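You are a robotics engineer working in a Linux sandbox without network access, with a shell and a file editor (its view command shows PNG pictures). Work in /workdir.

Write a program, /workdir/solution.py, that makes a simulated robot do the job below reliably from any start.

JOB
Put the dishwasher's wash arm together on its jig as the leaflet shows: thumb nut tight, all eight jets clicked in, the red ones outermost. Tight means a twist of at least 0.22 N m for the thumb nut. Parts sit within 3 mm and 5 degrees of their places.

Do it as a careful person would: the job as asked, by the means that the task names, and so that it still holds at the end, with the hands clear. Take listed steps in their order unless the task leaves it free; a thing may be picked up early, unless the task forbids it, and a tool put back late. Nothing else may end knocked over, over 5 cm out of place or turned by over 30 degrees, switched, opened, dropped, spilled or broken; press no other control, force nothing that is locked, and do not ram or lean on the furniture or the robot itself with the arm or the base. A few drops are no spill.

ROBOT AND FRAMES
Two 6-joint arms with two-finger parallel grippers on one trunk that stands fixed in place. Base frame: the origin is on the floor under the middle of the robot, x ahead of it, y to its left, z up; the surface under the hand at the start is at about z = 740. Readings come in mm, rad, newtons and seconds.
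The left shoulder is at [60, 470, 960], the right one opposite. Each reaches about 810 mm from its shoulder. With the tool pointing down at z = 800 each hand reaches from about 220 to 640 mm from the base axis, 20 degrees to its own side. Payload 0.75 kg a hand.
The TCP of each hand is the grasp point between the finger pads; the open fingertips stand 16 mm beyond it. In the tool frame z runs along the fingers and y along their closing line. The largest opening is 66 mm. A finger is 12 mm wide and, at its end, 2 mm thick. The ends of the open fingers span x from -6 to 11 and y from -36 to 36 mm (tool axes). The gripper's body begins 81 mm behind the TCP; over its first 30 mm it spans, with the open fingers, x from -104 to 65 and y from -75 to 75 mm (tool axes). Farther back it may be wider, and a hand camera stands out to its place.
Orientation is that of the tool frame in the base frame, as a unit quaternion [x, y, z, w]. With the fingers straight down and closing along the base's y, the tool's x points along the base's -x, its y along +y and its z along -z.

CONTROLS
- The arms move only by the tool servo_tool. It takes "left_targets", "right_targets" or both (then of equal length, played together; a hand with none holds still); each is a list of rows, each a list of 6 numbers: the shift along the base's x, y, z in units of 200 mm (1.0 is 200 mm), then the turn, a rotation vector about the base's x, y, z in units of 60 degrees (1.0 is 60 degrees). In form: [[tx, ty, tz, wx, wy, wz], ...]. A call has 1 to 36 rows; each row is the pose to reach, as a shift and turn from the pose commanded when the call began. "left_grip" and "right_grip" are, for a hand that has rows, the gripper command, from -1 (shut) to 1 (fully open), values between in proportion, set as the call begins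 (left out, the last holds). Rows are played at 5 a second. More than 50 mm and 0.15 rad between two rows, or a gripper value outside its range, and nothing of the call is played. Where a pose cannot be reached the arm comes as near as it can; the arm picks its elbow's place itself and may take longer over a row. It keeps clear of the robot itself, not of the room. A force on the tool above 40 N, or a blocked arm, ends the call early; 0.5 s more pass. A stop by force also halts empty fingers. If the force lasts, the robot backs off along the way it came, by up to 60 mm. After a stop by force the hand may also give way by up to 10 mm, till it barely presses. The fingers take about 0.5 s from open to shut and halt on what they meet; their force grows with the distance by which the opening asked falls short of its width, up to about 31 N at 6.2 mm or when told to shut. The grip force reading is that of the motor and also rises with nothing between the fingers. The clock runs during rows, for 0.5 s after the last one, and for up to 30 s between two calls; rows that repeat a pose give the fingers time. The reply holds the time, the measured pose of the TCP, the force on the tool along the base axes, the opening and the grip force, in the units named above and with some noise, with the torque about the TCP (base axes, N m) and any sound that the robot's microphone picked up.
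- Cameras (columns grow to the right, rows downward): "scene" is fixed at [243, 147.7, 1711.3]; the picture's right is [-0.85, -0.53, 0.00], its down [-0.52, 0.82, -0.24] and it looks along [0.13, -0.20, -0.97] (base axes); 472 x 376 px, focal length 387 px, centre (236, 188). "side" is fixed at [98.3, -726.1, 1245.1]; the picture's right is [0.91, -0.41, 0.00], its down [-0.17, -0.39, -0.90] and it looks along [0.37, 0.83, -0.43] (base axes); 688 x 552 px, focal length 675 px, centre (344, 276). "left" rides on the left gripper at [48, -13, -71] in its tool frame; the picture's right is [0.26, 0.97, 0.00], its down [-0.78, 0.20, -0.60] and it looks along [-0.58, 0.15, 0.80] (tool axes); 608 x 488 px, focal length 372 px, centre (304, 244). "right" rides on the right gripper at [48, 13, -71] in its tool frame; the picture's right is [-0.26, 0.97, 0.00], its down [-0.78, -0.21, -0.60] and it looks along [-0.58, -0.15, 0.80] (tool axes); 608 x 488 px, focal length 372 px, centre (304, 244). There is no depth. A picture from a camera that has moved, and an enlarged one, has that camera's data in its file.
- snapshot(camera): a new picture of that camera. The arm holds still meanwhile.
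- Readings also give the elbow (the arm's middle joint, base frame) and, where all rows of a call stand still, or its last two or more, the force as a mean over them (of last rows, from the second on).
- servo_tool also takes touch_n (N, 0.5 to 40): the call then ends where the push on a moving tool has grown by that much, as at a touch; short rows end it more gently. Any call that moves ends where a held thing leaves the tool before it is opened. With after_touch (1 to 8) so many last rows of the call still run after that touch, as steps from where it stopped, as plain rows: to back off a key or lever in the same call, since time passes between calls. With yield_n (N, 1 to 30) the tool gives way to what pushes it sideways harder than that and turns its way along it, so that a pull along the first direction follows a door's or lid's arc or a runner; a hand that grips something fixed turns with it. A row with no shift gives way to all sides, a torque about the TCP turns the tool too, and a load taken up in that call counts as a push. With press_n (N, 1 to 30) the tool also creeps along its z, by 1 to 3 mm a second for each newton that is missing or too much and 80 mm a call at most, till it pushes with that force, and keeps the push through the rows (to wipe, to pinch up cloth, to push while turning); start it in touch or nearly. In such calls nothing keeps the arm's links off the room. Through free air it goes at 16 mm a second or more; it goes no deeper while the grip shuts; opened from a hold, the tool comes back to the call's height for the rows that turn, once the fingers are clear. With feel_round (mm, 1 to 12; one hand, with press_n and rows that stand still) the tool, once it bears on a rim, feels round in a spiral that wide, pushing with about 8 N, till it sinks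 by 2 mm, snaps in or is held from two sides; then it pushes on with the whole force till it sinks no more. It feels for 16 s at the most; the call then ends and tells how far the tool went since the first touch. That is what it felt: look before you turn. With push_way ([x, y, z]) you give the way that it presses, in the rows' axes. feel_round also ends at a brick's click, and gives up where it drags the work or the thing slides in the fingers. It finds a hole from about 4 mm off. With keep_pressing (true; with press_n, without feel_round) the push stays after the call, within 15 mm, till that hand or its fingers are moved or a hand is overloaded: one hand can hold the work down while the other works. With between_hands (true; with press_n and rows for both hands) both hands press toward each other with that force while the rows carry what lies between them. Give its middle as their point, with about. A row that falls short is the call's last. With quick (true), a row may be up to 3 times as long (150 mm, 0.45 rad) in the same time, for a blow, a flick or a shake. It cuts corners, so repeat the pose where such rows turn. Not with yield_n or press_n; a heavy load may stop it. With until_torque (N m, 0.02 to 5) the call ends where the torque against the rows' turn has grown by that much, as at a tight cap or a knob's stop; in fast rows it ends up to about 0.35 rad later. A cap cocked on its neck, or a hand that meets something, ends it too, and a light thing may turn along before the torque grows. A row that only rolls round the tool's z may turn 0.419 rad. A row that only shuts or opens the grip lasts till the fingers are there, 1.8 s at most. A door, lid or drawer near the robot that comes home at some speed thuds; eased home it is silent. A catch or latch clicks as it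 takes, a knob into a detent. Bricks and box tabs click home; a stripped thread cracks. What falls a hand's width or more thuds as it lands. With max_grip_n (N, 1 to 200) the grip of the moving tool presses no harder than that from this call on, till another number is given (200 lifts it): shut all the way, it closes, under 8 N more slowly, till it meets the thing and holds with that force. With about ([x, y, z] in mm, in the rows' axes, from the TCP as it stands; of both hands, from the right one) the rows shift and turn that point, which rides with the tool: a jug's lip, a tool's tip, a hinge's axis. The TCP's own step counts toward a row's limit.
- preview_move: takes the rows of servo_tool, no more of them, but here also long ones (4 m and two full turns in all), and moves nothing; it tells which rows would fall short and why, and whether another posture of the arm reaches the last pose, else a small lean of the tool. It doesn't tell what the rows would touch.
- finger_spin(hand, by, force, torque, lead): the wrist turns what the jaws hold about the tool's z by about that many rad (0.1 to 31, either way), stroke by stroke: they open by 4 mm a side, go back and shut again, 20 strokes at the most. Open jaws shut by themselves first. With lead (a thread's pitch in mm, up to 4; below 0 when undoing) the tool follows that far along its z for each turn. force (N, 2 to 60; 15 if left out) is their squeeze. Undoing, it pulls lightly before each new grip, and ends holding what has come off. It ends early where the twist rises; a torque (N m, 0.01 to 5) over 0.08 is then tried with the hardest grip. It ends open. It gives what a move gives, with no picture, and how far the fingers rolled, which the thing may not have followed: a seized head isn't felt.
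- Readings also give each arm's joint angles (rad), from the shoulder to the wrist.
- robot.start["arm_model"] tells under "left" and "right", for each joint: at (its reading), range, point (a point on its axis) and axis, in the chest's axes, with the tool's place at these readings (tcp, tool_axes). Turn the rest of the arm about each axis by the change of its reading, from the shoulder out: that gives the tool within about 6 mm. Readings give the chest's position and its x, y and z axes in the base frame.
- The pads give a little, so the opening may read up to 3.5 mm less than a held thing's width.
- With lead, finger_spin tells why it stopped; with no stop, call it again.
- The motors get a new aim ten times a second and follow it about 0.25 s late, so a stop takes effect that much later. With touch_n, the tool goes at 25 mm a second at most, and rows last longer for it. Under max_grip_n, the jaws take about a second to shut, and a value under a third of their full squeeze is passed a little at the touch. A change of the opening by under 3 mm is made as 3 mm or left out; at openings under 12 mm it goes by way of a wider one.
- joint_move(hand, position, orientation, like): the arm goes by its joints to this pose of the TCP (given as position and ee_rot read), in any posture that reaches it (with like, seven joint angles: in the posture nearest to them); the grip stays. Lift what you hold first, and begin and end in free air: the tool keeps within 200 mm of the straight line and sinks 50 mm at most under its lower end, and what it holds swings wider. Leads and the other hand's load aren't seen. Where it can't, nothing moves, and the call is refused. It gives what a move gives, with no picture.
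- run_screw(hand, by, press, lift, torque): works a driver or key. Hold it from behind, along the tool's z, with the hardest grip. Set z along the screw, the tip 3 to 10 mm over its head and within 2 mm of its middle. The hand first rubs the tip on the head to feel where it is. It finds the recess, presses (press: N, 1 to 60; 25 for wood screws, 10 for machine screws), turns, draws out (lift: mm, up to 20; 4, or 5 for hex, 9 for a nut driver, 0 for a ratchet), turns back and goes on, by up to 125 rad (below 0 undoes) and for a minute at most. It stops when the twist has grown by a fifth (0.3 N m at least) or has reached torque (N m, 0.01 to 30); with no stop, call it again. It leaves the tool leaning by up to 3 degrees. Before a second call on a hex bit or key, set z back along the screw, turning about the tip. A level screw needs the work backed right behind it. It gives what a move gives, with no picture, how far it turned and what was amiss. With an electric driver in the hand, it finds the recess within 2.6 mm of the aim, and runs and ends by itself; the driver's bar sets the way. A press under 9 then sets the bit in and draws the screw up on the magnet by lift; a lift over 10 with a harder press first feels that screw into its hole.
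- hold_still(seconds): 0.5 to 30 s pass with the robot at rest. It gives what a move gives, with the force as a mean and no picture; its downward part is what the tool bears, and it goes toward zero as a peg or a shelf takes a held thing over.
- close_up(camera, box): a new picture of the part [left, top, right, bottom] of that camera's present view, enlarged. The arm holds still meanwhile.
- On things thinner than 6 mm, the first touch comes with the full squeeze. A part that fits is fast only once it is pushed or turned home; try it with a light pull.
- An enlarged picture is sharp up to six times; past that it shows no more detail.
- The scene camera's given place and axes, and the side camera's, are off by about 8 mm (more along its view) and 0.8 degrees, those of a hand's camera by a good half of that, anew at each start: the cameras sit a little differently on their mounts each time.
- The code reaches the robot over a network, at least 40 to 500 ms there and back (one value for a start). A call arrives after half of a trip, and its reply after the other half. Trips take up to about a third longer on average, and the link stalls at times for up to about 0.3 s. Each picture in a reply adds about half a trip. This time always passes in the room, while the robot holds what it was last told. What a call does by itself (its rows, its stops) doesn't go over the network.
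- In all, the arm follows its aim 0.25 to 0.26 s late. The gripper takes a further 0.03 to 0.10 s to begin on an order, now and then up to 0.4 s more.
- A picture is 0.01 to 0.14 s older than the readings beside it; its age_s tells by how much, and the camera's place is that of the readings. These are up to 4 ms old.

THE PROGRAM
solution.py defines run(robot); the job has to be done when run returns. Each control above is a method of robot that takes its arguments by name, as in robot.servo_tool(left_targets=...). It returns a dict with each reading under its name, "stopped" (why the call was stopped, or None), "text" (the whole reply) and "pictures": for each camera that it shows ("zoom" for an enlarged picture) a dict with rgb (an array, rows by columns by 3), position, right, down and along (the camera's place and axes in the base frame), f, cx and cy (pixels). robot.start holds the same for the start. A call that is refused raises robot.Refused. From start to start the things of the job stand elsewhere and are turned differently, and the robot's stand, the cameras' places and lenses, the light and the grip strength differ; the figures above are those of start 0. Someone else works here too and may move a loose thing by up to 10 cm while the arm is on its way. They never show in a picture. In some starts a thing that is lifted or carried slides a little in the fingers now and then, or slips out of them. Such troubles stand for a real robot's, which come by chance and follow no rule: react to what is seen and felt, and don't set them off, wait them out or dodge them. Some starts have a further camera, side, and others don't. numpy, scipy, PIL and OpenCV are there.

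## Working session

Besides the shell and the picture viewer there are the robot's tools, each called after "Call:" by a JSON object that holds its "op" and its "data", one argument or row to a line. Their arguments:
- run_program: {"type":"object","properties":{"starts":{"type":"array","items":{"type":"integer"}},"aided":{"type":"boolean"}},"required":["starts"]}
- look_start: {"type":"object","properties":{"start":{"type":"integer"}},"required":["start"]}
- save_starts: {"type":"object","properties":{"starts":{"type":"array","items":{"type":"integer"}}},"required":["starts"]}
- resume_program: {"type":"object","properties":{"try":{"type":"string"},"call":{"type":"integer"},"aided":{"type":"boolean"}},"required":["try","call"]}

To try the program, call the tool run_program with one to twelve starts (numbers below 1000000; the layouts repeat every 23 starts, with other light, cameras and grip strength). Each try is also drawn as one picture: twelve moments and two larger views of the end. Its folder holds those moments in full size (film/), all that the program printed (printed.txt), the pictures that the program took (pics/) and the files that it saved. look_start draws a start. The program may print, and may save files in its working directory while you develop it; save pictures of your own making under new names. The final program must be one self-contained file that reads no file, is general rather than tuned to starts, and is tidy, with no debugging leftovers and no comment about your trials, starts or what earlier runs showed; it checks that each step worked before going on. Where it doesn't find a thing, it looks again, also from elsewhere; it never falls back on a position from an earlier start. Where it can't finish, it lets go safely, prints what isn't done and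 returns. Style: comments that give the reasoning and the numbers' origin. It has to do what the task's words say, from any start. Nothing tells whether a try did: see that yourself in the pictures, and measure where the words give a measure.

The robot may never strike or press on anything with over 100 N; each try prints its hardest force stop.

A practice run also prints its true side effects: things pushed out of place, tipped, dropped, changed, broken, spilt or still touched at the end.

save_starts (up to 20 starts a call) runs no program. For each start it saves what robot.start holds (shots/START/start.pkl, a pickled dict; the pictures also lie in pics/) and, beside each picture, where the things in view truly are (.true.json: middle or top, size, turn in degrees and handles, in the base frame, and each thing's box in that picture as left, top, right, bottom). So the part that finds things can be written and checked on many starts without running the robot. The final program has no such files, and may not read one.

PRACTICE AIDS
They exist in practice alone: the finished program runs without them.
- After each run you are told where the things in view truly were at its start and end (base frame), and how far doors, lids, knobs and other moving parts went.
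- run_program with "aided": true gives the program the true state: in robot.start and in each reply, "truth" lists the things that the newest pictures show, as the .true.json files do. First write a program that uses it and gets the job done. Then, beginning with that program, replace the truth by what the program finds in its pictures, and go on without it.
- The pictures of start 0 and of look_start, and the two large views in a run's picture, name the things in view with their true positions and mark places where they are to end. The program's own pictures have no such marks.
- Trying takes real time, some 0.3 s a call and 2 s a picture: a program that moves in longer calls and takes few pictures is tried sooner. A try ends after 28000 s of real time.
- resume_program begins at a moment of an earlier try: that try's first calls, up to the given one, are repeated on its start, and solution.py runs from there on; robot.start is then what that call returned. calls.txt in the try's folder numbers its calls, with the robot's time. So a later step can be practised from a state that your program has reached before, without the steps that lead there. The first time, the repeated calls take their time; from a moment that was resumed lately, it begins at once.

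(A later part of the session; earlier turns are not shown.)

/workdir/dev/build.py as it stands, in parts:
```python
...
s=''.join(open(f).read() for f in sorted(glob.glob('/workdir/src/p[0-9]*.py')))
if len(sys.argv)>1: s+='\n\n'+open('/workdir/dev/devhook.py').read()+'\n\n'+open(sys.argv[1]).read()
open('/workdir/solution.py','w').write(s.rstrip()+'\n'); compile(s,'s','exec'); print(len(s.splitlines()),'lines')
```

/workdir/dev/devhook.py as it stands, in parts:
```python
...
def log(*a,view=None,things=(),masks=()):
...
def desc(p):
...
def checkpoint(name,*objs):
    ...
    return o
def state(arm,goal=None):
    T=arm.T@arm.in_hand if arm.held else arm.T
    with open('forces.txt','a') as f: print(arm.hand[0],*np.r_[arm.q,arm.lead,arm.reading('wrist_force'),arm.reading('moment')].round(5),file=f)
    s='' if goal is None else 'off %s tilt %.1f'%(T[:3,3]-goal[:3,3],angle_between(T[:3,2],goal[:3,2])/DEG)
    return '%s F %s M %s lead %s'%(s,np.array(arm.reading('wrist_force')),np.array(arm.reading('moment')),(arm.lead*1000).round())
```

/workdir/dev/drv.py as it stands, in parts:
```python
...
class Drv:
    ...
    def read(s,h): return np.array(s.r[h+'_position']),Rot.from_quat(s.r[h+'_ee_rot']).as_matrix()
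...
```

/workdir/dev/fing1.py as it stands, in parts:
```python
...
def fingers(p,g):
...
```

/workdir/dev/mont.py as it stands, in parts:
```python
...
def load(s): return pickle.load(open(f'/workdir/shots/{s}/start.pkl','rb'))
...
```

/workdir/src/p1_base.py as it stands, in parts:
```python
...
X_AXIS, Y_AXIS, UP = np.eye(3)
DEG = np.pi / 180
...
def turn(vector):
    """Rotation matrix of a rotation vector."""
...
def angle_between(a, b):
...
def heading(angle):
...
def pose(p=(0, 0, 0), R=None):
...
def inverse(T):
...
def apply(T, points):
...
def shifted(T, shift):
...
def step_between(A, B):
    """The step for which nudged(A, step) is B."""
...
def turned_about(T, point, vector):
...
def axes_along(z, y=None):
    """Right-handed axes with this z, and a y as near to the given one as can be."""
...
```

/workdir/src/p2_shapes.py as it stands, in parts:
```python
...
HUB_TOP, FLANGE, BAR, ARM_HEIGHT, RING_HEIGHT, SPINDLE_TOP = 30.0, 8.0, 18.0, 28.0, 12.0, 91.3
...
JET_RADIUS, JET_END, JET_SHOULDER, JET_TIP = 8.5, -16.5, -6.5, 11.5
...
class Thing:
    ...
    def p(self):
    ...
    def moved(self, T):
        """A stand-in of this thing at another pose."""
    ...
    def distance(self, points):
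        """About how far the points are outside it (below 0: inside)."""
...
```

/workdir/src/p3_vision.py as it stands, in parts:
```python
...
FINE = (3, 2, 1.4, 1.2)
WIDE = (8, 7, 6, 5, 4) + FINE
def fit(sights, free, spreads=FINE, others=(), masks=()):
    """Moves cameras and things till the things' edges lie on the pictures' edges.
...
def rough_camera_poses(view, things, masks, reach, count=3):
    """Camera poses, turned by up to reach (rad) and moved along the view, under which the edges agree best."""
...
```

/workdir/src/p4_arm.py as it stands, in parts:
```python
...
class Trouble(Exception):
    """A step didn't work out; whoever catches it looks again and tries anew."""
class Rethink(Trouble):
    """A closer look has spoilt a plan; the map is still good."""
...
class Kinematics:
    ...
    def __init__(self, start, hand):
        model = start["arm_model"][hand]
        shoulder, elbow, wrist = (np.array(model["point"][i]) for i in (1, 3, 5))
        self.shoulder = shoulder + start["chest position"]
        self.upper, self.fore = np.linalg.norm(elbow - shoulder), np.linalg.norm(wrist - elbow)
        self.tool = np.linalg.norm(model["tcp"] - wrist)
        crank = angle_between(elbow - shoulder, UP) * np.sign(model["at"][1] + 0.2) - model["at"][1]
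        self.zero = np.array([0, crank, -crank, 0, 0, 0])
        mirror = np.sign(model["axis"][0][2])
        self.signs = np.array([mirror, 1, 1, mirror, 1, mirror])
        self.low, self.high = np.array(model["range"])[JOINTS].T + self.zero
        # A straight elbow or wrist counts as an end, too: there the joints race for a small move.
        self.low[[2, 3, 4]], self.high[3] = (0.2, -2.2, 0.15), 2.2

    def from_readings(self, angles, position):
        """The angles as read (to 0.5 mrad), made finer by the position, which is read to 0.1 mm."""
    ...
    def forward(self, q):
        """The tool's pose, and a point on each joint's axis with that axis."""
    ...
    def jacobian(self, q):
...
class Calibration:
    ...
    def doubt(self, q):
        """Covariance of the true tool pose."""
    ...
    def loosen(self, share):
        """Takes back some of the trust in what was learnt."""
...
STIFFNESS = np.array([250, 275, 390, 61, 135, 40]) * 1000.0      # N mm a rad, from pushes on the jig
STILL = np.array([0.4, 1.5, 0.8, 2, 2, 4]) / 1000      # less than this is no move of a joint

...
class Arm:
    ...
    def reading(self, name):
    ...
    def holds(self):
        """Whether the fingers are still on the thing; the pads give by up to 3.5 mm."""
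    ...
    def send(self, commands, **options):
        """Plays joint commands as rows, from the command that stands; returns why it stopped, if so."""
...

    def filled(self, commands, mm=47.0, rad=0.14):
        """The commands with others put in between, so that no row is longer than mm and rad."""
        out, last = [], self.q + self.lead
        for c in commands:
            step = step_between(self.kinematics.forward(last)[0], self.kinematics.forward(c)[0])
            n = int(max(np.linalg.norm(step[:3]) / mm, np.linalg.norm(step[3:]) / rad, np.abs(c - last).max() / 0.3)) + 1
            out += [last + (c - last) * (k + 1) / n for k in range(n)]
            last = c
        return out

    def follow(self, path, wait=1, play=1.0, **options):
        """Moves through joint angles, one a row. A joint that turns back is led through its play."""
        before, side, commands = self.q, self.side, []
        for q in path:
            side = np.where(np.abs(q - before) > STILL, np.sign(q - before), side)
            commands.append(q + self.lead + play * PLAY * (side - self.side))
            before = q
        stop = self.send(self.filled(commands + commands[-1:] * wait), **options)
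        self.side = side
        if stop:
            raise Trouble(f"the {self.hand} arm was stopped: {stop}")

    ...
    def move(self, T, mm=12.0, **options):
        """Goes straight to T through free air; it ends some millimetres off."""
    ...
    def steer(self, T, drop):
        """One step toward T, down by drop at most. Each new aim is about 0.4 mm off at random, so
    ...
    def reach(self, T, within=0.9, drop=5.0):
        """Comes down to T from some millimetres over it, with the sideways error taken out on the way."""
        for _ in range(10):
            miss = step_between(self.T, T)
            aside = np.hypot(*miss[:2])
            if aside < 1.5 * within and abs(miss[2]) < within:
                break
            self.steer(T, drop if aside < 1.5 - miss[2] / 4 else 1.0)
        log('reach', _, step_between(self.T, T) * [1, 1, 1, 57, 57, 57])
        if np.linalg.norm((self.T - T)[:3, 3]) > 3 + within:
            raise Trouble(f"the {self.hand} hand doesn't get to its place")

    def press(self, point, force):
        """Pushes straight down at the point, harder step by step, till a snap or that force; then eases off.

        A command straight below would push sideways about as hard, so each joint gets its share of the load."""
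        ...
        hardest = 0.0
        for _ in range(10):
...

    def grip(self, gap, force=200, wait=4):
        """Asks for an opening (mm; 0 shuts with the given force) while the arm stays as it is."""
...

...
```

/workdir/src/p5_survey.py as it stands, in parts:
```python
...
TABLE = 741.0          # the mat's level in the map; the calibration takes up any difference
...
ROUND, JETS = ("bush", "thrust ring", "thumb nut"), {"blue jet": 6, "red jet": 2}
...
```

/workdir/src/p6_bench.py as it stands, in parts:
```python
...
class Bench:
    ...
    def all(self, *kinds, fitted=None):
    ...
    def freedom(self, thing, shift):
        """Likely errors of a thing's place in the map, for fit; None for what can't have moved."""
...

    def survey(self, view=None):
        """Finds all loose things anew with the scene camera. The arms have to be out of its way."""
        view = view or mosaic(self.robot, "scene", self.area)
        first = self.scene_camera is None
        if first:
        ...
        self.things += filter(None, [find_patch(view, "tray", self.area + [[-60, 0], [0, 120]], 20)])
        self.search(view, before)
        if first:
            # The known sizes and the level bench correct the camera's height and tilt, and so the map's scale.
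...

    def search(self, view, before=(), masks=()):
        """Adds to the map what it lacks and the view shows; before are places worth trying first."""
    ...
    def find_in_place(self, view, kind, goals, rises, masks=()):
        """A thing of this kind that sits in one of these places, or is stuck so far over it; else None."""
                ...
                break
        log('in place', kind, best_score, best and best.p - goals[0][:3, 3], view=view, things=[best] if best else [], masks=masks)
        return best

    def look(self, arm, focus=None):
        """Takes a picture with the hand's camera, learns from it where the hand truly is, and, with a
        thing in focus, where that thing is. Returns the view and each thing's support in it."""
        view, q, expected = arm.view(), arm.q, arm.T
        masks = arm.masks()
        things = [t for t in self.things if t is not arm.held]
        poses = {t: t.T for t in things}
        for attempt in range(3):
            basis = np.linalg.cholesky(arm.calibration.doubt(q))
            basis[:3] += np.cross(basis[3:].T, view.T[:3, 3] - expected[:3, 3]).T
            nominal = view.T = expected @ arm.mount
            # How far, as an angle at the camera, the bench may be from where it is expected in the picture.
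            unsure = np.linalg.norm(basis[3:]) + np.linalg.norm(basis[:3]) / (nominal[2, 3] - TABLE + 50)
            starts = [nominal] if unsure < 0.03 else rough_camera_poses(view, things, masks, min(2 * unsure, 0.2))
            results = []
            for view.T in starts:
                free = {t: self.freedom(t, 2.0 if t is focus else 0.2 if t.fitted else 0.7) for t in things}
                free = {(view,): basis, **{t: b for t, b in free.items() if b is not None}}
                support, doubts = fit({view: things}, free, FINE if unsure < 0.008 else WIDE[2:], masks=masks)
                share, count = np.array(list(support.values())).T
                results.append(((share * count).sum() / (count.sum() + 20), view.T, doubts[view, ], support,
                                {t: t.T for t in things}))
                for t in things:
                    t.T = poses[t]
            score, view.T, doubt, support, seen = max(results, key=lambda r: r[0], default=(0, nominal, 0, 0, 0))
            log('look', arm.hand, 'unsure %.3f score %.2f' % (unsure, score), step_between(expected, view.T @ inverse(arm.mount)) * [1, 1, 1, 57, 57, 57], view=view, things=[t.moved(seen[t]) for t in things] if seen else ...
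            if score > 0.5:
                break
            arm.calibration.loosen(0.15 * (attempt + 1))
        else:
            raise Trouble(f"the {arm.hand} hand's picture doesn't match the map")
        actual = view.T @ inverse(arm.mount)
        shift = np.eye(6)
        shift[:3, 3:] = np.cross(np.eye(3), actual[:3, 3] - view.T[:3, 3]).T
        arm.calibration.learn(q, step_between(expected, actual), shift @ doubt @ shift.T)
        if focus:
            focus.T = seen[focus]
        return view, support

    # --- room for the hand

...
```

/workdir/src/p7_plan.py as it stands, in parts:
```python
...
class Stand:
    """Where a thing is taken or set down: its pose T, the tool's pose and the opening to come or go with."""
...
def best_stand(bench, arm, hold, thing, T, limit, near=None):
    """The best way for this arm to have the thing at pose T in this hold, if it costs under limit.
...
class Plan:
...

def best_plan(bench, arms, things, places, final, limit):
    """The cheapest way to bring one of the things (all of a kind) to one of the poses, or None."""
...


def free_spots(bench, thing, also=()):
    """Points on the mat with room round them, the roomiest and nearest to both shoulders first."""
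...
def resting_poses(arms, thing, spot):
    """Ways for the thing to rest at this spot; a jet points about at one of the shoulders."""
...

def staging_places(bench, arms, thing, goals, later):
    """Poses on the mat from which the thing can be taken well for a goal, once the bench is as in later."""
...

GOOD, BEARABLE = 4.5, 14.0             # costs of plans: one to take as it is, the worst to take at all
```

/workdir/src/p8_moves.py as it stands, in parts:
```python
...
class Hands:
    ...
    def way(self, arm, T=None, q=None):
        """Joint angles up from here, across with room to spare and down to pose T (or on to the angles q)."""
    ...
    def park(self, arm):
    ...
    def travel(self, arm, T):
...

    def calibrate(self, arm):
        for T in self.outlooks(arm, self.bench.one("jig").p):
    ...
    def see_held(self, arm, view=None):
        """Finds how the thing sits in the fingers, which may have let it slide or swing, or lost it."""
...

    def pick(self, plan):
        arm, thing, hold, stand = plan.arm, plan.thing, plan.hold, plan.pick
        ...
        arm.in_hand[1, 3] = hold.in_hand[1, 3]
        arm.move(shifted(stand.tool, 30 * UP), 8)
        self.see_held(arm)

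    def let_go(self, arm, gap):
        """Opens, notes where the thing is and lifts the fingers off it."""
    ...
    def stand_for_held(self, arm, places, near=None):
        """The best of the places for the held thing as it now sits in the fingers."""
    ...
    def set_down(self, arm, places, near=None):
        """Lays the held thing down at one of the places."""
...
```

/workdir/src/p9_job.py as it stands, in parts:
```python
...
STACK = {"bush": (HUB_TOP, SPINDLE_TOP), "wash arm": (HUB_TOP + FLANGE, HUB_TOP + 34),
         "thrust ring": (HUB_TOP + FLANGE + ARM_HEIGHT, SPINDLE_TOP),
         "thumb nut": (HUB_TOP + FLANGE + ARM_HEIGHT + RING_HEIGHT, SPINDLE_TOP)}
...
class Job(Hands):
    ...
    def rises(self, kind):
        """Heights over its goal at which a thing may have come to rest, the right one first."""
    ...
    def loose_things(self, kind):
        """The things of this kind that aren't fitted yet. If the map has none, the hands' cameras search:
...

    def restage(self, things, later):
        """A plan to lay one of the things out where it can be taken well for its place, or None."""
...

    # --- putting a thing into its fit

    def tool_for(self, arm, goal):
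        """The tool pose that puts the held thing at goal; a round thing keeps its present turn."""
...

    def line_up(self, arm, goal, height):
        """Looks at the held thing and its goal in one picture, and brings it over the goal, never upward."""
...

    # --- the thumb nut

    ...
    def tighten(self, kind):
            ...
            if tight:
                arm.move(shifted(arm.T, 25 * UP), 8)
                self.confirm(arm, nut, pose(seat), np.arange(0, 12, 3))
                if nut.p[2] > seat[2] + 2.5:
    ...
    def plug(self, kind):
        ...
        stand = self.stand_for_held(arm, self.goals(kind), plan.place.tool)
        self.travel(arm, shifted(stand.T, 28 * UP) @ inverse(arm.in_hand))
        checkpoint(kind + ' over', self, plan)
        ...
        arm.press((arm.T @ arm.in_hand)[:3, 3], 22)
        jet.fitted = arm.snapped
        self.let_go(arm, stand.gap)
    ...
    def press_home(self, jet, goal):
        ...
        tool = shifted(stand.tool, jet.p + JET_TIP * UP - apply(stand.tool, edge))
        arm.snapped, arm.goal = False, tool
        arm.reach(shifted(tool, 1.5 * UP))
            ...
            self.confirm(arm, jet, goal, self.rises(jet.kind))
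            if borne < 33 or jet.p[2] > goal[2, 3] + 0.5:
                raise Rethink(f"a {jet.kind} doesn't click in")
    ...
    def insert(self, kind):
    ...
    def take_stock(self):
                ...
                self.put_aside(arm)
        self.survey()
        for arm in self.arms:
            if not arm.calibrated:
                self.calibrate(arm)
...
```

View /workdir/dev/m.png

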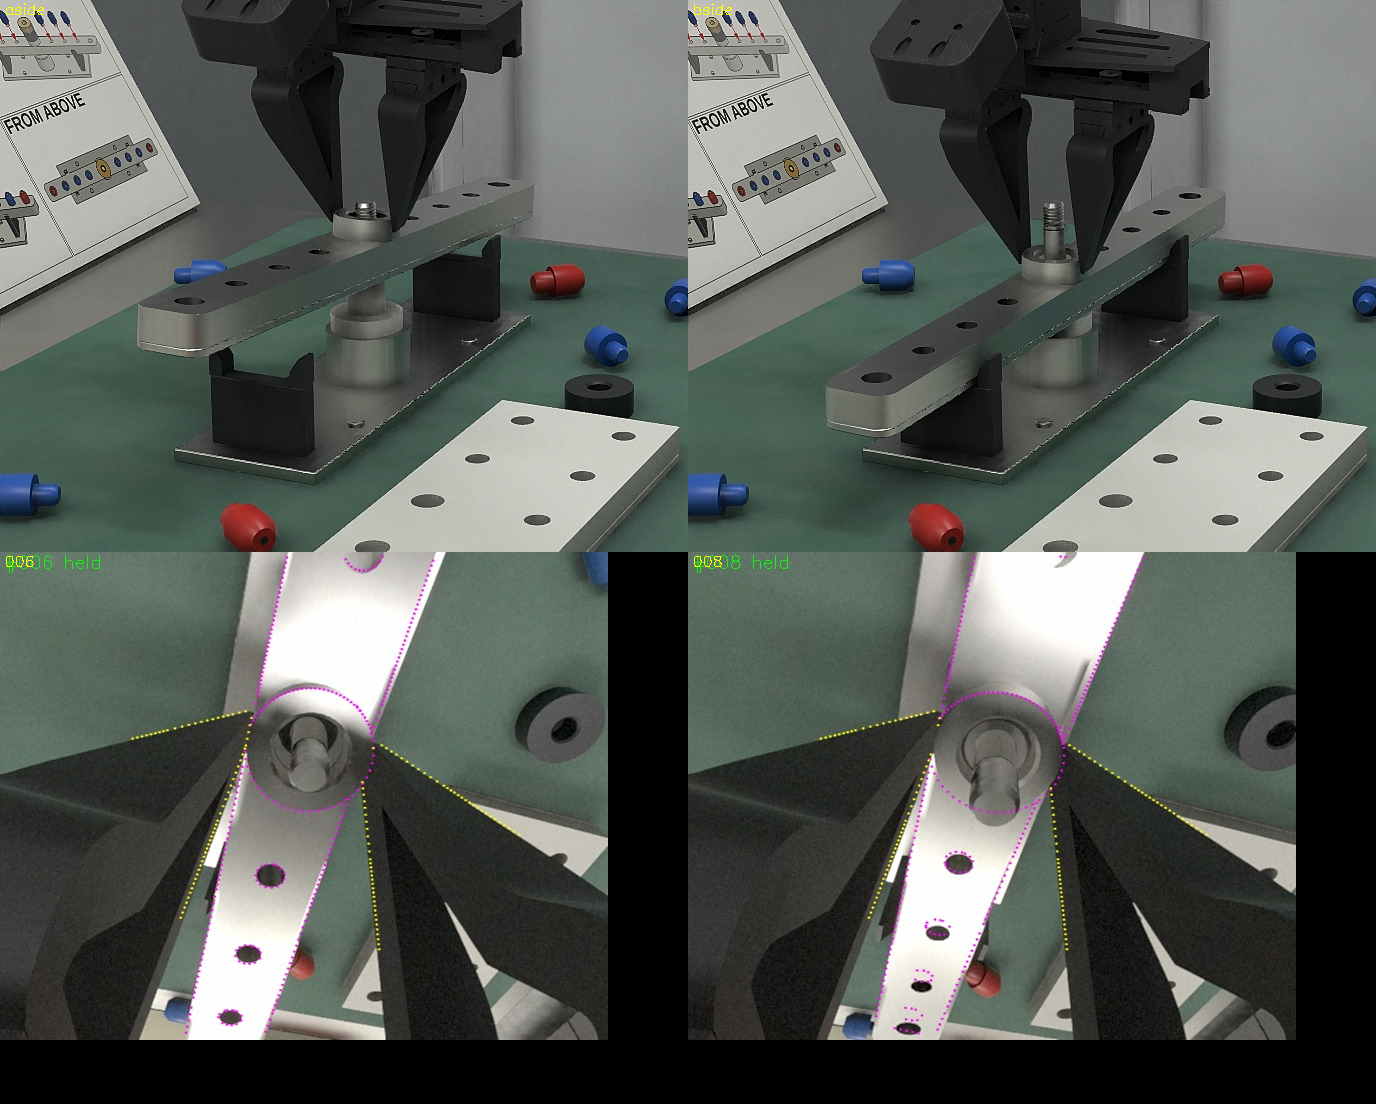

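```bash
cd /workdir && dev/L 021_start1 1 26 | cut -c1-150; dev/L 021_start3 | awk '/plan bush/{n++} n==1' | cut -c1-150 | head; grep -h 'locate' runs/021*/log.txt | grep -v '\[\]' | cut -c1-150 | head -20; dev/S 021_start0 | grep -v 'DONE\|snap' | cut -c1-130
```

```text
 42 mount left [0.98, 0.98, 0.98, 0.51, 0.4] [1.04 -0.97 2.02 0.13 -0.05 -0.4]
 43 #001 look left unsure 0.198 score 0.84 [14.17 -2.28 -2.67 0.09 1.23 -0.67]
 46 #002 look left unsure 0.030 score 0.86 [1.55 1.88 -0.84 0.3 -0.08 0.12]
 50 #003 look left unsure 0.014 score 0.85 [0.08 0.64 0.18 -0.12 -0.02 -0.19]
 67 mount right [0.95, 0.95, 0.95, 0.21, 0.37] [-2.12 -2.95 8.36 -0.38 0.32 -0.06]
 69 #004 look right unsure 0.263 score 0.40 [10.05 -1.88 0.72 -0.2 -0.6 -2.37]
 70 #005 look right unsure 0.266 score 0.40 [10.07 -1.89 0.69 -0.2 -0.61 -2.37]
 70 #006 look right unsure 0.278 score 0.40 [10.05 -1.88 0.71 -0.2 -0.61 -2.38]
 70 TROUBLE clear the jig the right hand's picture doesn't match the map
 89 #007 look right unsure 0.300 score 0.51 [10.35 -3.48 0.89 -0.39 -2.02 -0.61]
 95 #008 look right unsure 0.028 score 0.72 [3.73 -0.9 1.79 1.41 1.16 -0.15]
 101 #009 look right unsure 0.016 score 0.41 [-1.09 -2.42 -0.63 0.33 0.09 0.36]
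 101 #010 look right unsure 0.044 score 0.54 [3.3 -1.93 -4.36 0.58 3.16 0.18]
 101 CHECKPOINT stock call 66 clock 123.00
 104 clear blue jet [495. 56. 755.] l[3.1: 1.3 l15 g9 > 1.6 l15 g14] NONE
 118 #011 look left unsure 0.032 score 0.82 [-1.57 0.4 0.38 0.45 0.23 -0.21]
 120 #012 look left unsure 0.003 score 0.81 [-0.27 0.16 -0.11 0.02 0.07 0.01]
 120 locate blue jet 0.87 82 []
 123 #013 look left unsure 0.003 score 0.71 [-0.2 -0.11 -0.14 -0.08 0.01 -0.04]
 123 close 0.85 106
 127 reach 4 [-0.55 -0.68 0.82 -0.14 0.25 0.04]
 129 gripped 15.50 33.60
 132 #014 held blue jet [0.84] [0.23 0.03 -0.6 0.06 0.27 -0.13]
 138 #015 look left unsure 0.013 score 0.91 [1.16 -1.61 0.89 -0.09 -0.04 0.]
 138 #016 held blue jet [0.77] [0.05 0.01 -0.09 0.02 0.29 -0.03]
 144 reach 5 [0.04 0.34 -0.45 0. 0.04 0.05]
 157 plan bush [374. -106. 741.] l[3.1: 1.5 l30 g14 > 0.8 l30 g14]
 163 #018 look left unsure 0.011 score 0.88 [1.37 -0.47 1.11 -0.07 -0.09 -0.01]
 163 locate bush 0.89 130 []
 165 #019 look left unsure 0.008 score 0.84 [0.45 -0.34 0.2 -0.04 0.01 -0.01]
 165 close 0.84 158
 171 reach 9 [0. -2.81 4.13 -0.72 -0.2 -0.28]
 171 TROUBLE put the bush on the left hand doesn't get to its place
 188 CHECKPOINT stock call 144 clock 210.90
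 168  locate bush 0.89 190 [('blue jet', np.float64(0.38), 76)]
 261  locate thrust ring 0.79 90 [('blue jet', np.float64(0.19), 41)]
1344  locate blue jet 0.81 96 [('drainer', np.float64(0.35), 105)]
== /workdir/runs/021_start0
 69 clear blue jet [428. 89. 749.] l[1.8: 0.9 l1 g14 > 0.9 l0 g14] blue jet [428. 89. 749.] l[2.3: 0.9 l1 g14 > 1.4 l15 g9]
 74 clear blue jet [454. -157. 755.] r[4.4: 1.8 l14 g9 > 0.6 l15 g14] NONE
 108 clear red jet [464. 130. 749.] l[1.9: 0.8 l16 g14 > 1.0 l15 g14] NONE
 154 plan bush [452. -275. 741.] r[1.6: 0.6 l10 g14 > 0.9 l10 g14]
 204 left -0.49
 209 #024 in place bush 0.77 [-0.03 0.14 0.33]
 210 plan wash arm [551. -90. 741.] r[2.8: 1.5 l25 g14 > 0.9 l25 g14]
 250 left 0.90
 256 #033 in place wash arm 0.85 [0.49 0.76 1.31]
 257 plan thrust ring [351. -199. 741.] r[1.6: 0.6 l10 g14 > 0.9 l10 g14]
 261 TROUBLE put the thrust ring on the blue jet has been moved
 277 plan thrust ring [351. -199. 741.] r[1.6: 0.6 l9 g14 > 0.9 l10 g14]
 312 left 10.70
 318 #041 in place thrust ring 0.97 [-0.16 -0.03 0.44]
 319 plan thumb nut [357. -263. 741.] r[1.5: 0.6 l9 g14 > 0.8 l10 g14]
 348 left 8.96
 353 #048 in place thumb nut 0.90 [-0.03 0.01 9.03]
 355 stroke right 4.97 0.00
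 538 stopped in row 12 (right hand): the torque grew by the amount asked; the commanded pose is now the measured one
 559 #051 in place thumb nut 0.90 [-0.24 0.17 0.42]
 559 plan blue jet [304. -299. 749.] r[2.3: 1.2 l45 g14 > 1.1 l45 g14]
 599 left 0.64
 614 detour blue jet [326. -132. 749.] r[1.4: 0.7 l0 g14 > 0.6 l0 g14]
 651 plan blue jet [359. -203. 750.] r[2.7: 1.6 l45 g14 > 1.2 l45 g14]
 705 left 0.73
 717 detour blue jet [384. -115. 749.] r[1.9: 1.3 l14 g9 > 0.6 l0 g14]
 754 plan blue jet [360. -201. 750.] r[2.1: 0.9 l45 g14 > 1.2 l45 g14]
 800 left 0.73
 817 detour blue jet [428. 89. 749.] l[3.8: 1.3 l29 g14 > 2.2 l30 g14]
 876 plan blue jet [321. -161. 750.] r[2.8: 1.4 l45 g14 > 1.4 l45 g14]
 886 #087 refound [array([3.51, 0.95, -0.23])] 0.87
 936 stopped in row 1 (right hand): the force on the tool passed its limit at 40 N (the readings are from after the stop); the com
 936 TROUBLE click in a blue jet the right arm was stopped: stopped in row 1 (right hand): the force on the tool passed its limit 
 983 plan blue jet [339. -262. 749.] r[2.3: 0.9 l45 g14 > 1.4 l45 g14]
 995 TROUBLE click in a blue jet the right hand's picture doesn't match the map
1010 plan blue jet [423. -264. 750.] r[2.3: 0.9 l45 g14 > 1.4 l45 g14]
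1074 left 0.13
1089 detour blue jet [362. 159. 750.] l[4.8: 2.1 l32 g9 > 2.4 l30 g14]
1126 plan blue jet [321. -160. 750.] r[2.8: 1.4 l45 g14 > 1.4 l45 g9]
1185 left 0.33
1201 detour blue jet [250. 122. 749.] l[6.3: 4.2 l32 g5 > 1.8 l30 g14]
1215 TROUBLE click in a blue jet the blue jet can't be taken as it lies
1216 detour blue jet [250. 122. 748.] l[12.6: 8.1 l21 g5 > 4.3 l21 g5]
1241 TROUBLE click in a blue jet the blue jet has shifted too far in the fingers
1272 detour blue jet [562. 54. 749.] l[6.7: 2.3 l21 g5 > 4.3 l21 g5]
1300 left hand out of reach, approached as far as the arm can: row 1 (row 1: joint 2 at its end (1 is at the shoulder); short by 3
1301 TROUBLE click in a blue jet row 8 steps farther than a row can; nothing moved
1338 detour blue jet [562. 57. 750.] l[6.8: 2.3 l21 g5 > 4.3 l21 g5]
1380 plan blue jet [320. -161. 750.] r[2.9: 1.2 l45 g14 > 1.7 l45 g14]
1435 left 3.02
1451 plan red jet [546. 137. 749.] l[2.2: 1.0 l45 g14 > 1.2 l45 g14]
1514 left 0.46
1544 #154 in place red jet 0.82 [0.09 -0.23 -0.99]
1546 #156 in place red jet 0.82 [0.28 -0.21 -1.23]
1574 detour red jet [331. -87. 749.] r[1.5: 0.8 l0 g14 > 0.7 l0 g14]
1606 TROUBLE click in a red jet the right hand's picture doesn't match the map
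1632 plan red jet [315. -127. 749.] r[2.6: 1.5 l44 g14 > 1.1 l45 g14]
1681 left 0.13
```

```bash
cd /workdir && dev/L 021_start0 | sed 's/ M \[.*lead/ lead/' | awk '$1>=920 && $1<=1012' | cut -c1-140 | grep -v 'lower'; dev/L 021_start0 | awk '$1>=1590 && $1<=1607' | cut -c1-140;  dev/L 021_start0 | awk '$1>=1222 && $1<=1302' | cut -c1-140
```

```text
 922 #094 look right unsure 0.007 score 0.90 [0.28 0.03 -0.29 -0.06 -0.03 0.09]
 922 #095 held blue jet [0.76] [-0.47 -0.05 -1.12 0.09 -12.9 0.33]
 922 line up [-1.01 1.11 -5.94 3.47 -14.55 -0.16]
 936 TEXT servo_tool stopped in row 1 (right hand): the force on the tool passed its limit at 40 N (the readings are from after the stop); t
 936 TROUBLE click in a blue jet the right arm was stopped: stopped in row 1 (right hand): the force on the tool passed its limit at 40 N (t
 955 #096 look right unsure 0.008 score 0.72 [-0.04 -0.12 0.17 -0.01 -0. 0.]
 955 #097 held blue jet [0.74, 0.77] [0.05 0.05 -0.03 0.02 0.16 -0.23]
 962 reach 7 [1.05 0.13 -0.24 -0.01 0.02 0.16]
 982 CHECKPOINT stock call 601 clock 1019.60
 983 plan blue jet [339. -262. 749.] r[2.3: 0.9 l45 g14 > 1.4 l45 g14]
 991 #098 look right unsure 0.006 score 0.81 [-0.06 -0.21 -0. -0.02 -0.01 -0.]
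 991 locate blue jet 0.82 81 []
 994 #099 look right unsure 0.010 score 0.47 [-0.04 -0.04 0.13 -0. -0.03 -0.]
 994 #100 look right unsure 0.051 score 0.48 [0.49 5.97 1.46 -0.53 -0.27 0.75]
 995 #101 look right unsure 0.112 score 0.48 [0.09 5.58 1.13 -0.6 -0.25 0.57]
 995 TROUBLE click in a blue jet the right hand's picture doesn't match the map
1010 CHECKPOINT stock call 622 clock 1051.80
1010 plan blue jet [423. -264. 750.] r[2.3: 0.9 l45 g14 > 1.4 l45 g14]
1593 reach 4 [0.49 -0.48 -0.49 -0.41 0.46 -0.06]
1595 gripped 15.50 31.00
1598 #159 held red jet [0.71, 0.71, 0.71, 0.53, 0.43] [0.77 -0.01 -0.72 -0.01 0.99 0.]
1606 #160 look right unsure 0.009 score 0.31 [0.34 0.32 0.03 0.01 -0.01 0.02]
1606 #161 look right unsure 0.041 score 0.28 [0.7 -0.53 -0.71 -1.06 0.18 1.16]
1606 #162 look right unsure 0.089 score 0.28 [1.27 1.1 0.24 0.91 -0.17 -1.1]
1606 TROUBLE click in a red jet the right hand's picture doesn't match the map
1225 #124 look left unsure 0.008 score 0.91 [0.39 -0.02 0.04 -0. 0.04 0.02]
1225 locate blue jet 0.83 75 []
1227 #125 look left unsure 0.007 score 0.90 [0.15 0.09 0.05 0. 0.09 0.03]
1227 close 0.82 107
1236 reach 9 [-0.31 -0.66 -1.69 -0.18 0.08 -0.36]
1238 gripped 15.50 31.20
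1241 #126 held blue jet [0.74, 0.77] [-1.14 0.77 -0.31 0.06 1.27 -0.57]
1241 TROUBLE click in a blue jet the blue jet has shifted too far in the fingers
1251 #127 look left unsure 0.009 score 0.53 [-0.57 -1.01 1.14 -0.03 0.04 -0.05]
1251 #128 held blue jet [0.8] [-0.33 0.15 0.5 0.01 -0.77 -0.11]
1255 reach 3 [1.42 -0.27 -1.14 0.09 -0.74 0.02]
1271 CHECKPOINT stock call 774 clock 1298.50
1272 detour blue jet [562. 54. 749.] l[6.7: 2.3 l21 g5 > 4.3 l21 g5]
1278 #129 look left unsure 0.006 score 0.78 [-0.46 -0.61 -0.18 -0.15 -0.02 -0.02]
1278 locate blue jet 0.81 77 []
1280 #130 look left unsure 0.006 score 0.79 [-0.41 -0.31 0.36 -0.06 0.02 0.]
1280 close 0.85 100
1289 reach 9 [-0.47 -1.05 -1. -0.07 -0.81 -0.13]
1290 gripped 15.50 31.10
1293 #131 held blue jet [0.76] [-1.03 0.84 1.9 0.29 0.6 -0.98]
1300 TEXT servo_tool left hand out of reach, approached as far as the arm can: row 1 (row 1: joint 2 at its end (1 is at the shoulder); shor
1301 #132 look left unsure 0.007 score 0.75 [0.35 -0.34 0.27 -0.08 -0. 0.01]
1301 #133 held blue jet [0.83] [-0.32 0.15 0.58 -0.02 0.32 -0.28]
1301 TROUBLE click in a blue jet row 8 steps farther than a row can; nothing moved
```

```bash
cd /workdir && python dev/mm.py 3 .8 runs/021_start0/o/{099,160}.jpg runs/021_start1/o/{004,009}.jpg runs/021_start3/o/019.jpg runs/021_start0/o/095.jpg; grep -h 'short by\|out of reach' runs/021*/log.txt | cut -c1-330 | head -5
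```

```text
1300     TEXT servo_tool left hand out of reach, approached as far as the arm can: row 1 (row 1: joint 2 at its end (1 is at the shoulder); short by 3.0 mm and 0.017 rad)
```

View /workdir/dev/m.png

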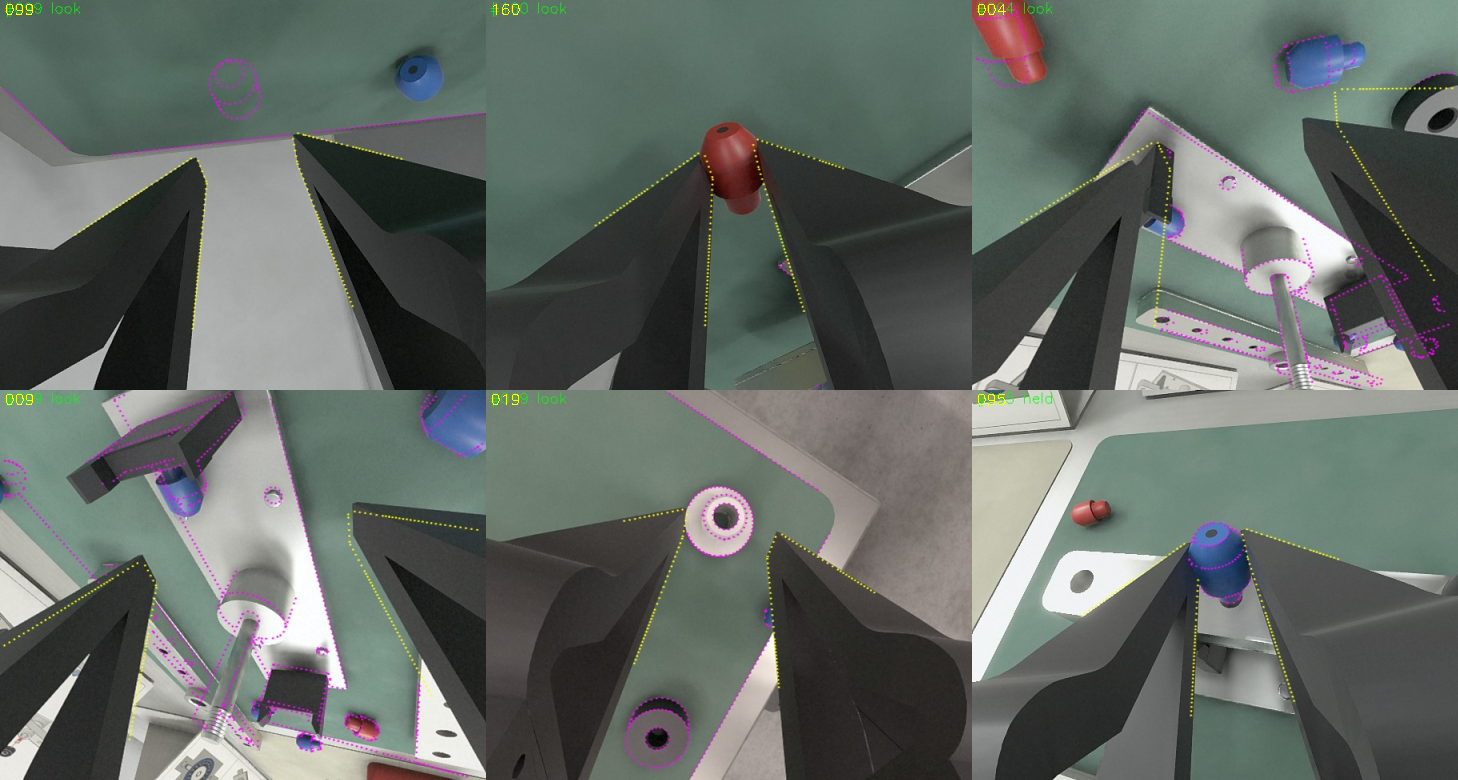

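```bash
cd /workdir && cat > dev/ed.py <<'E'
def sub(f,a,b,n=1):
    f='/workdir/src/'+f if not f.startswith('/') else f
    s=open(f).read(); assert s.count(a)>=1,(f,a); open(f,'w').write(s.replace(a,b) if n==0 else s.replace(a,b,n))
def between(f,a,b,new):
    f='/workdir/src/'+f
    s=open(f).read(); i=s.index(a); j=len(s) if b is None else s.index(b,i); open(f,'w').write(s[:i]+new+s[j:])
E
python - <<'E'
import sys; sys.path.insert(0,'/workdir/dev')
from ed import *
f='p4_arm.py'
between(f,'    def press(self','    def grip(self, gap','''    def press(self, T, point, force, seated=-np.inf):
        """Goes down the vertical through T against up to that force at the point (tool frame), till a snap
        or till it bears on something less than seated mm over T. Then eases off; returns the hardest push.

        A command straight below would push sideways about as hard, so each joint gets its share of the load."""
        def loaded(load):
            return self.kinematics.jacobian(self.q).T @ np.r_[load, np.cross(self.T[:3, :3] @ point, load)] / STIFFNESS

        hardest = 0.0
        for count in range(40):
            felt, miss = np.array(self.reading("wrist_force")), step_between(self.T, T)
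            hardest, change = max(hardest, felt[2]), 0.4 * miss * [1, 1, 0, 1, 1, 1]
            if self.snapped or felt[2] > (TOUCH + 0.5 if -miss[2] < seated else force - 1.5) or miss[2] > 7:
                break
            if felt[2] < TOUCH - 1:
                self.step(change - np.r_[0, 0, np.clip(-miss[2] / 2, 2, 3 + 3 * count), 0, 0, 0])
            else:
                change[5] += 0.008 * (-1) ** count         # a slight twist to and fro frees a wedge
                steering = np.linalg.solve(self.kinematics.jacobian(self.q), change)
                if self.send([self.q + self.lead + steering + loaded(np.r_[0.3 * felt[:2], -min(force - felt[2], 6)])]):
                    return force
            log('press', state(self, T, True))
        self.send([self.q + self.lead + loaded(0.75 * felt)])
        log('eased', state(self, T, True))
        return hardest

''')
sub(f,'STILL = np','TOUCH = 4.5                            # N; in free air the joints\' friction reads as up to 2.5\nSTILL = np')
between(f,'    def filled(','    def follow(','''    def filled(self, commands):
        """The commands with others put in between, to keep each row within the robot's 50 mm and 0.15 rad."""
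        out, waiting = [self.q + self.lead], commands[::-1]
        while waiting:
            step = step_between(self.kinematics.forward(out[-1])[0], self.kinematics.forward(waiting[-1])[0])
            n = int(max(np.linalg.norm(step[:3]) / 47, np.linalg.norm(step[3:]) / 0.14, np.abs(waiting[-1] - out[-1]).max() / 0.3))
            if n:
                waiting.append(out[-1] + (waiting[-1] - out[-1]) / (n + 1))
            else:
                out.append(waiting.pop())
        return out[1:]

''')
sub(f,'''        self.low[[2, 3, 4]], self.high[3] = (0.2, -2.2, 0.15), 2.2
''','''        self.low[[2, 3, 4]], self.high[3] = (0.2, -2.2, 0.15), 2.2
        self.high[1] -= 0.04               # the shoulder's command has to lead it by that much on the way down
''')
sub(f,'''            self.steer(T, drop if aside''','''            log('   r', miss[:3], np.array(self.reading('wrist_force')), (self.lead * 1000).round(), self.side)
            self.steer(T, drop if aside''')
sub('/workdir/dev/devhook.py','''def state(arm,goal=None):
    T=arm.T@arm.in_hand if arm.held else arm.T''','''def state(arm,goal=None,tool=False):
    T=arm.T@arm.in_hand if arm.held and not tool else arm.T''')

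f='p6_bench.py'
between(f,'    def survey(self','        view = view or','''    def survey(self, likely=(), view=None):
        """Finds all loose things anew with the scene camera. The arms have to be out of its way.

        likely lists (kind, goals, rises) to try first: up on the jig a thing shows beside its true place."""
''')
sub(f,'''        self.search(view, before)
''','''        for kind, goals, rises in likely:
            self.things += filter(None, [self.find_in_place(view, kind, goals, rises)])
        self.search(view, before)
''')
between(f,'    def look(self','        actual = view.T @','''    def look(self, arm, focus=None):
        """Takes a picture with the hand's camera, learns from it where the hand truly is, and, with a
        thing in focus, where that thing is. Returns the view and each thing's support in it."""
        view, q, expected = arm.view(), arm.q, arm.T
        masks, nominal = arm.masks(), view.T
        things = [t for t in self.things if t is not arm.held]
        poses, results = {t: t.T for t in things}, []
        for attempt in range(3):
            basis = np.linalg.cholesky(arm.calibration.doubt(q))
            basis[:3] += np.cross(basis[3:].T, nominal[:3, 3] - expected[:3, 3]).T
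            # How far, as an angle at the camera, the bench may be from where it is expected in the picture.
            depth = nominal[2, 3] - TABLE + 50
            unsure = np.linalg.norm(basis[3:]) + np.linalg.norm(basis[:3]) / depth
            view.T = nominal
            starts = [nominal] if unsure < 0.03 else rough_camera_poses(view, things, masks, min(2 * unsure, 0.2))
            if results and unsure > 0.1:
                # Near things alone may agree under a wrong pose: swing the best one so far round them.
                best = max(results, key=lambda r: r[0])[1]
                starts = [turned_about(best, apply(best, depth * UP), s * attempt * 0.04 * best[:3, k])
                          for s in (-1, 1) for k in range(3)]
            for view.T in starts or [nominal]:
                free = {t: self.freedom(t, 2.0 if t is focus else 0.2 if t.fitted else 0.7) for t in things}
                free = {(view,): basis, **{t: b for t, b in free.items() if b is not None}}
                support, doubts = fit({view: things}, free, FINE if unsure < 0.008 else WIDE, masks=masks)
                share, count = np.array(list(support.values())).T
                results.append(((share * count).sum() / (count.sum() + 20), view.T, doubts[view, ], support,
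                                {t: t.T for t in things}))
                for t in things:
                    t.T = poses[t]
            score, view.T, doubt, support, seen = max(results, key=lambda r: r[0])
            log('look', arm.hand, 'unsure %.3f score %.2f' % (unsure, score), step_between(expected, view.T @ inverse(arm.mount)) * [1, 1, 1, 57, 57, 57], view=view, things=[t.moved(seen[t]) for t in things] if seen else [], masks=masks)
            if score > (0.5 if unsure < 0.1 else 0.6):
                break
            if unsure < 0.03 and sum(n for t, (_, n) in support.items() if t is not focus) < 90:
                view.T = nominal           # too little of the bench is in view to learn from
                return view, support
            arm.calibration.loosen(0.15 * (attempt + 1))
        else:
            raise Trouble(f"the {arm.hand} hand's picture doesn't match the map")
''')

f='p7_plan.py'
between(f,'def best_plan','def free_spots','''def best_plan(bench, arms, things, places, final, limit, charges=None):
    """The cheapest way to bring one of the things (all of a kind) to one of the poses, or None.

    charges are further costs, one for each of the places."""
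    best = None
    for hold in sorted(holds(things[0].kind), key=lambda h: h.cost):
        for arm in arms if hold.final or not final else ():
            room = (best.cost if best else limit) - hold.cost
            pick, thing = min(((best_stand(bench, arm, hold, t, t.T, room), t) for t in things), key=lambda p: p[0].cost)
            place = Stand(room - pick.cost)
            for T, charge in zip(places, charges or [0] * len(places)) if pick.T is not None else ():
                stand = best_stand(bench, arm, hold, thing, T, place.cost - charge)
                stand.cost += charge
                place = min(place, stand, key=lambda s: s.cost)
            if place.T is not None:
                best = Plan(arm, thing, hold, pick, place)
    return best


''')
between(f,'def staging_places','GOOD, BEARABLE =','''def restaging_plan(bench, arms, things, goals, later):
    """A plan to lay one of the things where it can be taken well for a goal, once the bench is as in later.

    Its cost counts the onward plan's, too. At a higher charge any roomy spot will do as a first stage."""
    thing, places, charges = things[0], [], []
    now = thing.T
    for spot in free_spots(bench, thing, later.things):
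        for thing.T in resting_poses(arms, thing, spot):
            onward = best_plan(later, arms, [thing], goals, True, GOOD)
            if onward or min(np.linalg.norm(t.p - spot) for t in things[1:] + [thing.moved(now)]) > 60:
                places.append(thing.T)
                charges.append(onward.cost if onward else GOOD + 2)
        thing.T = now
    order = np.argsort(charges)
    return best_plan(bench, arms, things, [places[i] for i in order], False, 2 * BEARABLE, [charges[i] for i in order])


''')

f='p8_moves.py'
between(f,'    def survey(self','    def calibrate','''    def survey(self, likely=()):
        for arm in self.arms:
            self.park(arm)
        self.bench.survey(likely)

    def outlooks(self, arm, point):
        """Poses that look toward a point from three sides, from high enough for an arm that is still 30 mm off."""
        shoulder = arm.kinematics.shoulder
        bearing, far = np.arctan2(*(point - shoulder)[1::-1]), np.hypot(*(point - shoulder)[:2])
        place = np.r_[shoulder[:2], TABLE] + min(far - 40, 560) * heading(bearing)
        for height, lean, aside, roll in ((220, 20, 0, 0), (160, 35, 30, 60), (160, 35, -30, -60)):
            z = np.sin(lean * DEG) * heading(bearing + aside * DEG) - np.cos(lean * DEG) * UP
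            yield pose(place + height * UP, axes_along(z, heading(bearing + (aside + 90) * DEG)) @ turn(roll * DEG * UP))

''')
sub(f,'def pick(self, plan):','def pick(self, plan, lift=30):')
sub(f,'''        arm.move(shifted(stand.tool, 30 * UP), 8)
        self.see_held(arm)''','''        if lift:
            arm.move(shifted(stand.tool, lift * UP), 8)
        self.see_held(arm)''')

f='p9_job.py'
between(f,'    def restage(self','    # --- putting a thing into','''    def relay(self, plan):
        log('detour', desc(plan))
        self.pick(plan)
        self.set_down(plan.arm, [plan.place.T], plan.place.tool)

    def fetch(self, kind):
        """Takes a loose thing of this kind in a hold that suits its place; returns the plan."""
        bench, goals, things = self.bench, self.goals(kind), self.loose_things(kind)
        for detours_left in (2, 1, 0):
            plan = best_plan(bench, self.arms, things, goals, True, BEARABLE)
            if kind == "wash arm" or not detours_left or plan and plan.cost < GOOD:
                break
            detour = restaging_plan(bench, self.arms, things, goals, bench)
            if not detour or plan and plan.cost < detour.cost:
                break
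            self.relay(detour)
        if not plan:
            raise Trouble(f"no {kind} can be taken as it lies")
        log('plan', desc(plan))
        self.pick(plan)
        return plan

    def clear_jig(self, kind):
        """Lays aside the parts that this one, once in its place, would make hard to take."""
        bench, later = self.bench, copy.copy(self.bench)
        bar = Thing(kind, self.goals(kind)[0])
        later.things = [t for t in bench.things if t.kind != kind] + [bar]
        for thing in bench.all(*JETS, "thrust ring", "thumb nut", fitted=False):
            if bar.distance(np.r_[thing.p[:2], bar.p[2] + 5]) < 40:
                plan = restaging_plan(bench, self.arms, [thing], self.goals(thing.kind), later)
                log('clear', desc(plan))
                if plan and not best_plan(later, self.arms, [thing], [plan.place.T], False, 2.8):
                    self.relay(plan)
        self.cleared = True

''')
between(f,'    def line_up(self','    # --- the thumb nut','''    def line_up(self, arm, stand, height):
        """Looks at the held thing and its goal in one picture, and brings it over the goal, never upward.

        Returns the stand, which is chosen anew if the thing has swung in the fingers."""
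        for _ in range(4):
            self.see_held(arm, self.bench.look(arm)[0])
            miss = step_between(arm.T, shifted(self.tool_for(arm, stand.T), height * UP))
            log('line up', miss * [1, 1, 1, 57, 57, 57])
            if np.hypot(*miss[:2]) < 4 and np.linalg.norm(miss[3:]) < 0.04:
                return stand
            if angle_between(self.tool_for(arm, stand.T)[:3, 2], stand.tool[:3, 2]) > 4 * DEG:
                stand = self.stand_for_held(arm, [stand.T], stand.tool)
                self.travel(arm, shifted(stand.tool, max(height + 10, height - miss[2]) * UP))
            else:
                arm.move(shifted(self.tool_for(arm, stand.T), max(height, height - miss[2] - 6) * UP), 6)
        raise Trouble(f"the {arm.held.kind} doesn't line up with its place")

    def lower(self, arm, goal, entry, force, seated=-np.inf):
        """Lowers the held thing into its fit, which begins entry mm over the goal, and pushes it on (see press)."""
        tool, on_rim = self.tool_for(arm, goal), 0
        for _ in range(60):
            height, push = arm.T[2, 3] - tool[2, 3], arm.reading("wrist_force")[2]
            aside = np.linalg.norm((arm.T - tool)[:2, 3])
            if height < entry - 2.2:
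                return arm.press(tool, arm.in_hand[:3, 3], force, seated)
            if push > TOUCH and height < entry + 3:
                # It stands on the rim: slide to the middle, and then round it in growing circles.
                on_rim += 1
                if on_rim > 20:
                    break
                arm.steer(shifted(tool, 0.15 * max(on_rim - 3, 0) * heading(on_rim) + (height + (push - 6) / 2) * UP), 1)
            else:
                careful = 0.7 if aside > 0.8 + max(height - entry, 0) / 3 else 2 if height < entry + 7 else 4
                arm.steer(shifted(tool, -10 * UP), careful)
            log('lower', on_rim, state(arm, goal))
        raise Trouble(f"the {arm.held.kind} doesn't find its way in")

    def confirm(self, arm, thing, goal, rises):
        """Looks for a thing in its place, close under the hand, and corrects the map."""
        self.bench.things.remove(thing)
        seen = self.bench.find_in_place(arm.view(), thing.kind, [goal], rises, arm.masks())
        if not seen:
            raise Trouble(f"the {thing.kind} isn't in its place")
        thing.T = seen.T
        self.bench.things.append(thing)

    def stack(self, kind):
        (level, rim), rises = STACK[kind], self.rises(kind)
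        thing, goal = self.loose_things(kind)[0], self.goals(kind)[0]

        def seated():
            return np.linalg.norm(thing.p - goal[:3, 3] - rises[0] * UP) < 2.5

        if not seated():
            plan = best_plan(self.bench, self.arms, [thing], [goal], True, BEARABLE)
            if plan and np.linalg.norm((thing.T - goal)[:2, 3]) < 3 and thing.p[2] < TABLE + rim - 2:
                self.pick(plan, lift=0)        # it is stuck part of the way down
                arm, stand = plan.arm, plan.place
            else:
                plan = self.fetch(kind)
                arm, stand = plan.arm, self.stand_for_held(plan.arm, [plan.place.T], plan.place.tool)
                self.travel(arm, shifted(stand.tool, (SPINDLE_TOP - level + 20) * UP))
                checkpoint(kind + ' over', self, plan)
                stand = self.line_up(arm, stand, SPINDLE_TOP - level + 8)
                if rim < SPINDLE_TOP:
                    arm.move(shifted(self.tool_for(arm, stand.T), (rim - level + 14) * UP), 6)
                    stand = self.line_up(arm, stand, rim - level + 8)
            goal, arm.snapped = stand.T, False
            # A part that wedges on the way slides on under about 13 N; at 18 N it would slide in the fingers.
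            self.lower(arm, goal, rim - level, 18, rises[0] + 2)
            self.let_go(arm, stand.gap)
            self.confirm(arm, thing, goal, rises)
            if not seated():
                raise Rethink(f"the {kind} is stuck over its place")
        thing.T, thing.fitted = shifted(goal, rises[0] * UP), True

''')
between(f,'        self.travel(arm, shifted(stand.T, 28','        jet.fitted = arm.snapped','''        self.travel(arm, shifted(stand.tool, 28 * UP))
        checkpoint(kind + ' over', self, plan)
        stand, arm.snapped = self.line_up(arm, stand, JET_SHOULDER - JET_END + 8), False
        self.lower(arm, stand.T, JET_SHOULDER - JET_END, 23)
''')
between(f,'        arm.snapped, arm.goal = False, tool','        arm.move(shifted(arm.T, 25 * UP), 8)\n        if not arm.snapped','''        arm.snapped = False
        arm.reach(shifted(tool, 1.5 * UP))
        # Such fits take 25 N at most; the robot stops by itself at 40.
        borne = arm.press(shifted(tool, min(goal[2, 3] - jet.p[2], 0) * UP), edge, 34)
''')
sub(f,'borne < 33','borne < 32')
sub(f,'''        self.survey()
        for arm in self.arms:
            if not arm.calibrated''','''        kinds = JETS if self.bench.all("wash arm", fitted=True) else ["wash arm"] if self.bench.all("bush", fitted=True) else []
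        self.survey([(kind, self.goals(kind), self.rises(kind)) for kind in kinds])
        for arm in self.arms:
            if not arm.calibrated''')
sub('p6_bench.py',"best and best.p - goals[0][:3, 3]","best and best.p - goals[0][:3, 3], best and angle_between(best.axis, UP) / DEG")
E
python dev/build.py dev/full.py
cat > dev/S <<'E'
#!/bin/bash
# short log: only plans and troubles
for r in "$@"; do for d in /workdir/runs/$r*; do echo "== $d"; grep -E 'TROUBLE|CRASH|Error|TEXT|plan|detour|refound|in place|stroke' $d/log.txt | grep -v ' look \| mount \|heard: snap$' | sed 's/  */ /g; s/\[ /[/g; s/ \]/]/g; s/CHECKPOINT //; s/TEXT servo_tool //; s/\. / /g; s/\.\]/]/g' | cut -c1-130; done; done
E
cat > dev/T <<'E'
#!/bin/bash
# only troubles
for r in "$@"; do for d in /workdir/runs/$r*; do echo "== $d $(grep -c detour $d/log.txt) detours, $(grep -c 'heard: snap' $d/log.txt) snaps"; grep -E 'TROUBLE|CRASH|Error|TEXT' $d/log.txt | grep -v 'heard: snap$\|torque grew' | sed 's/  */ /g; s/TEXT servo_tool //; s/TROUBLE //' | cut -c1-150; done; done
E
chmod +x dev/T
```

```text
1967 lines
```

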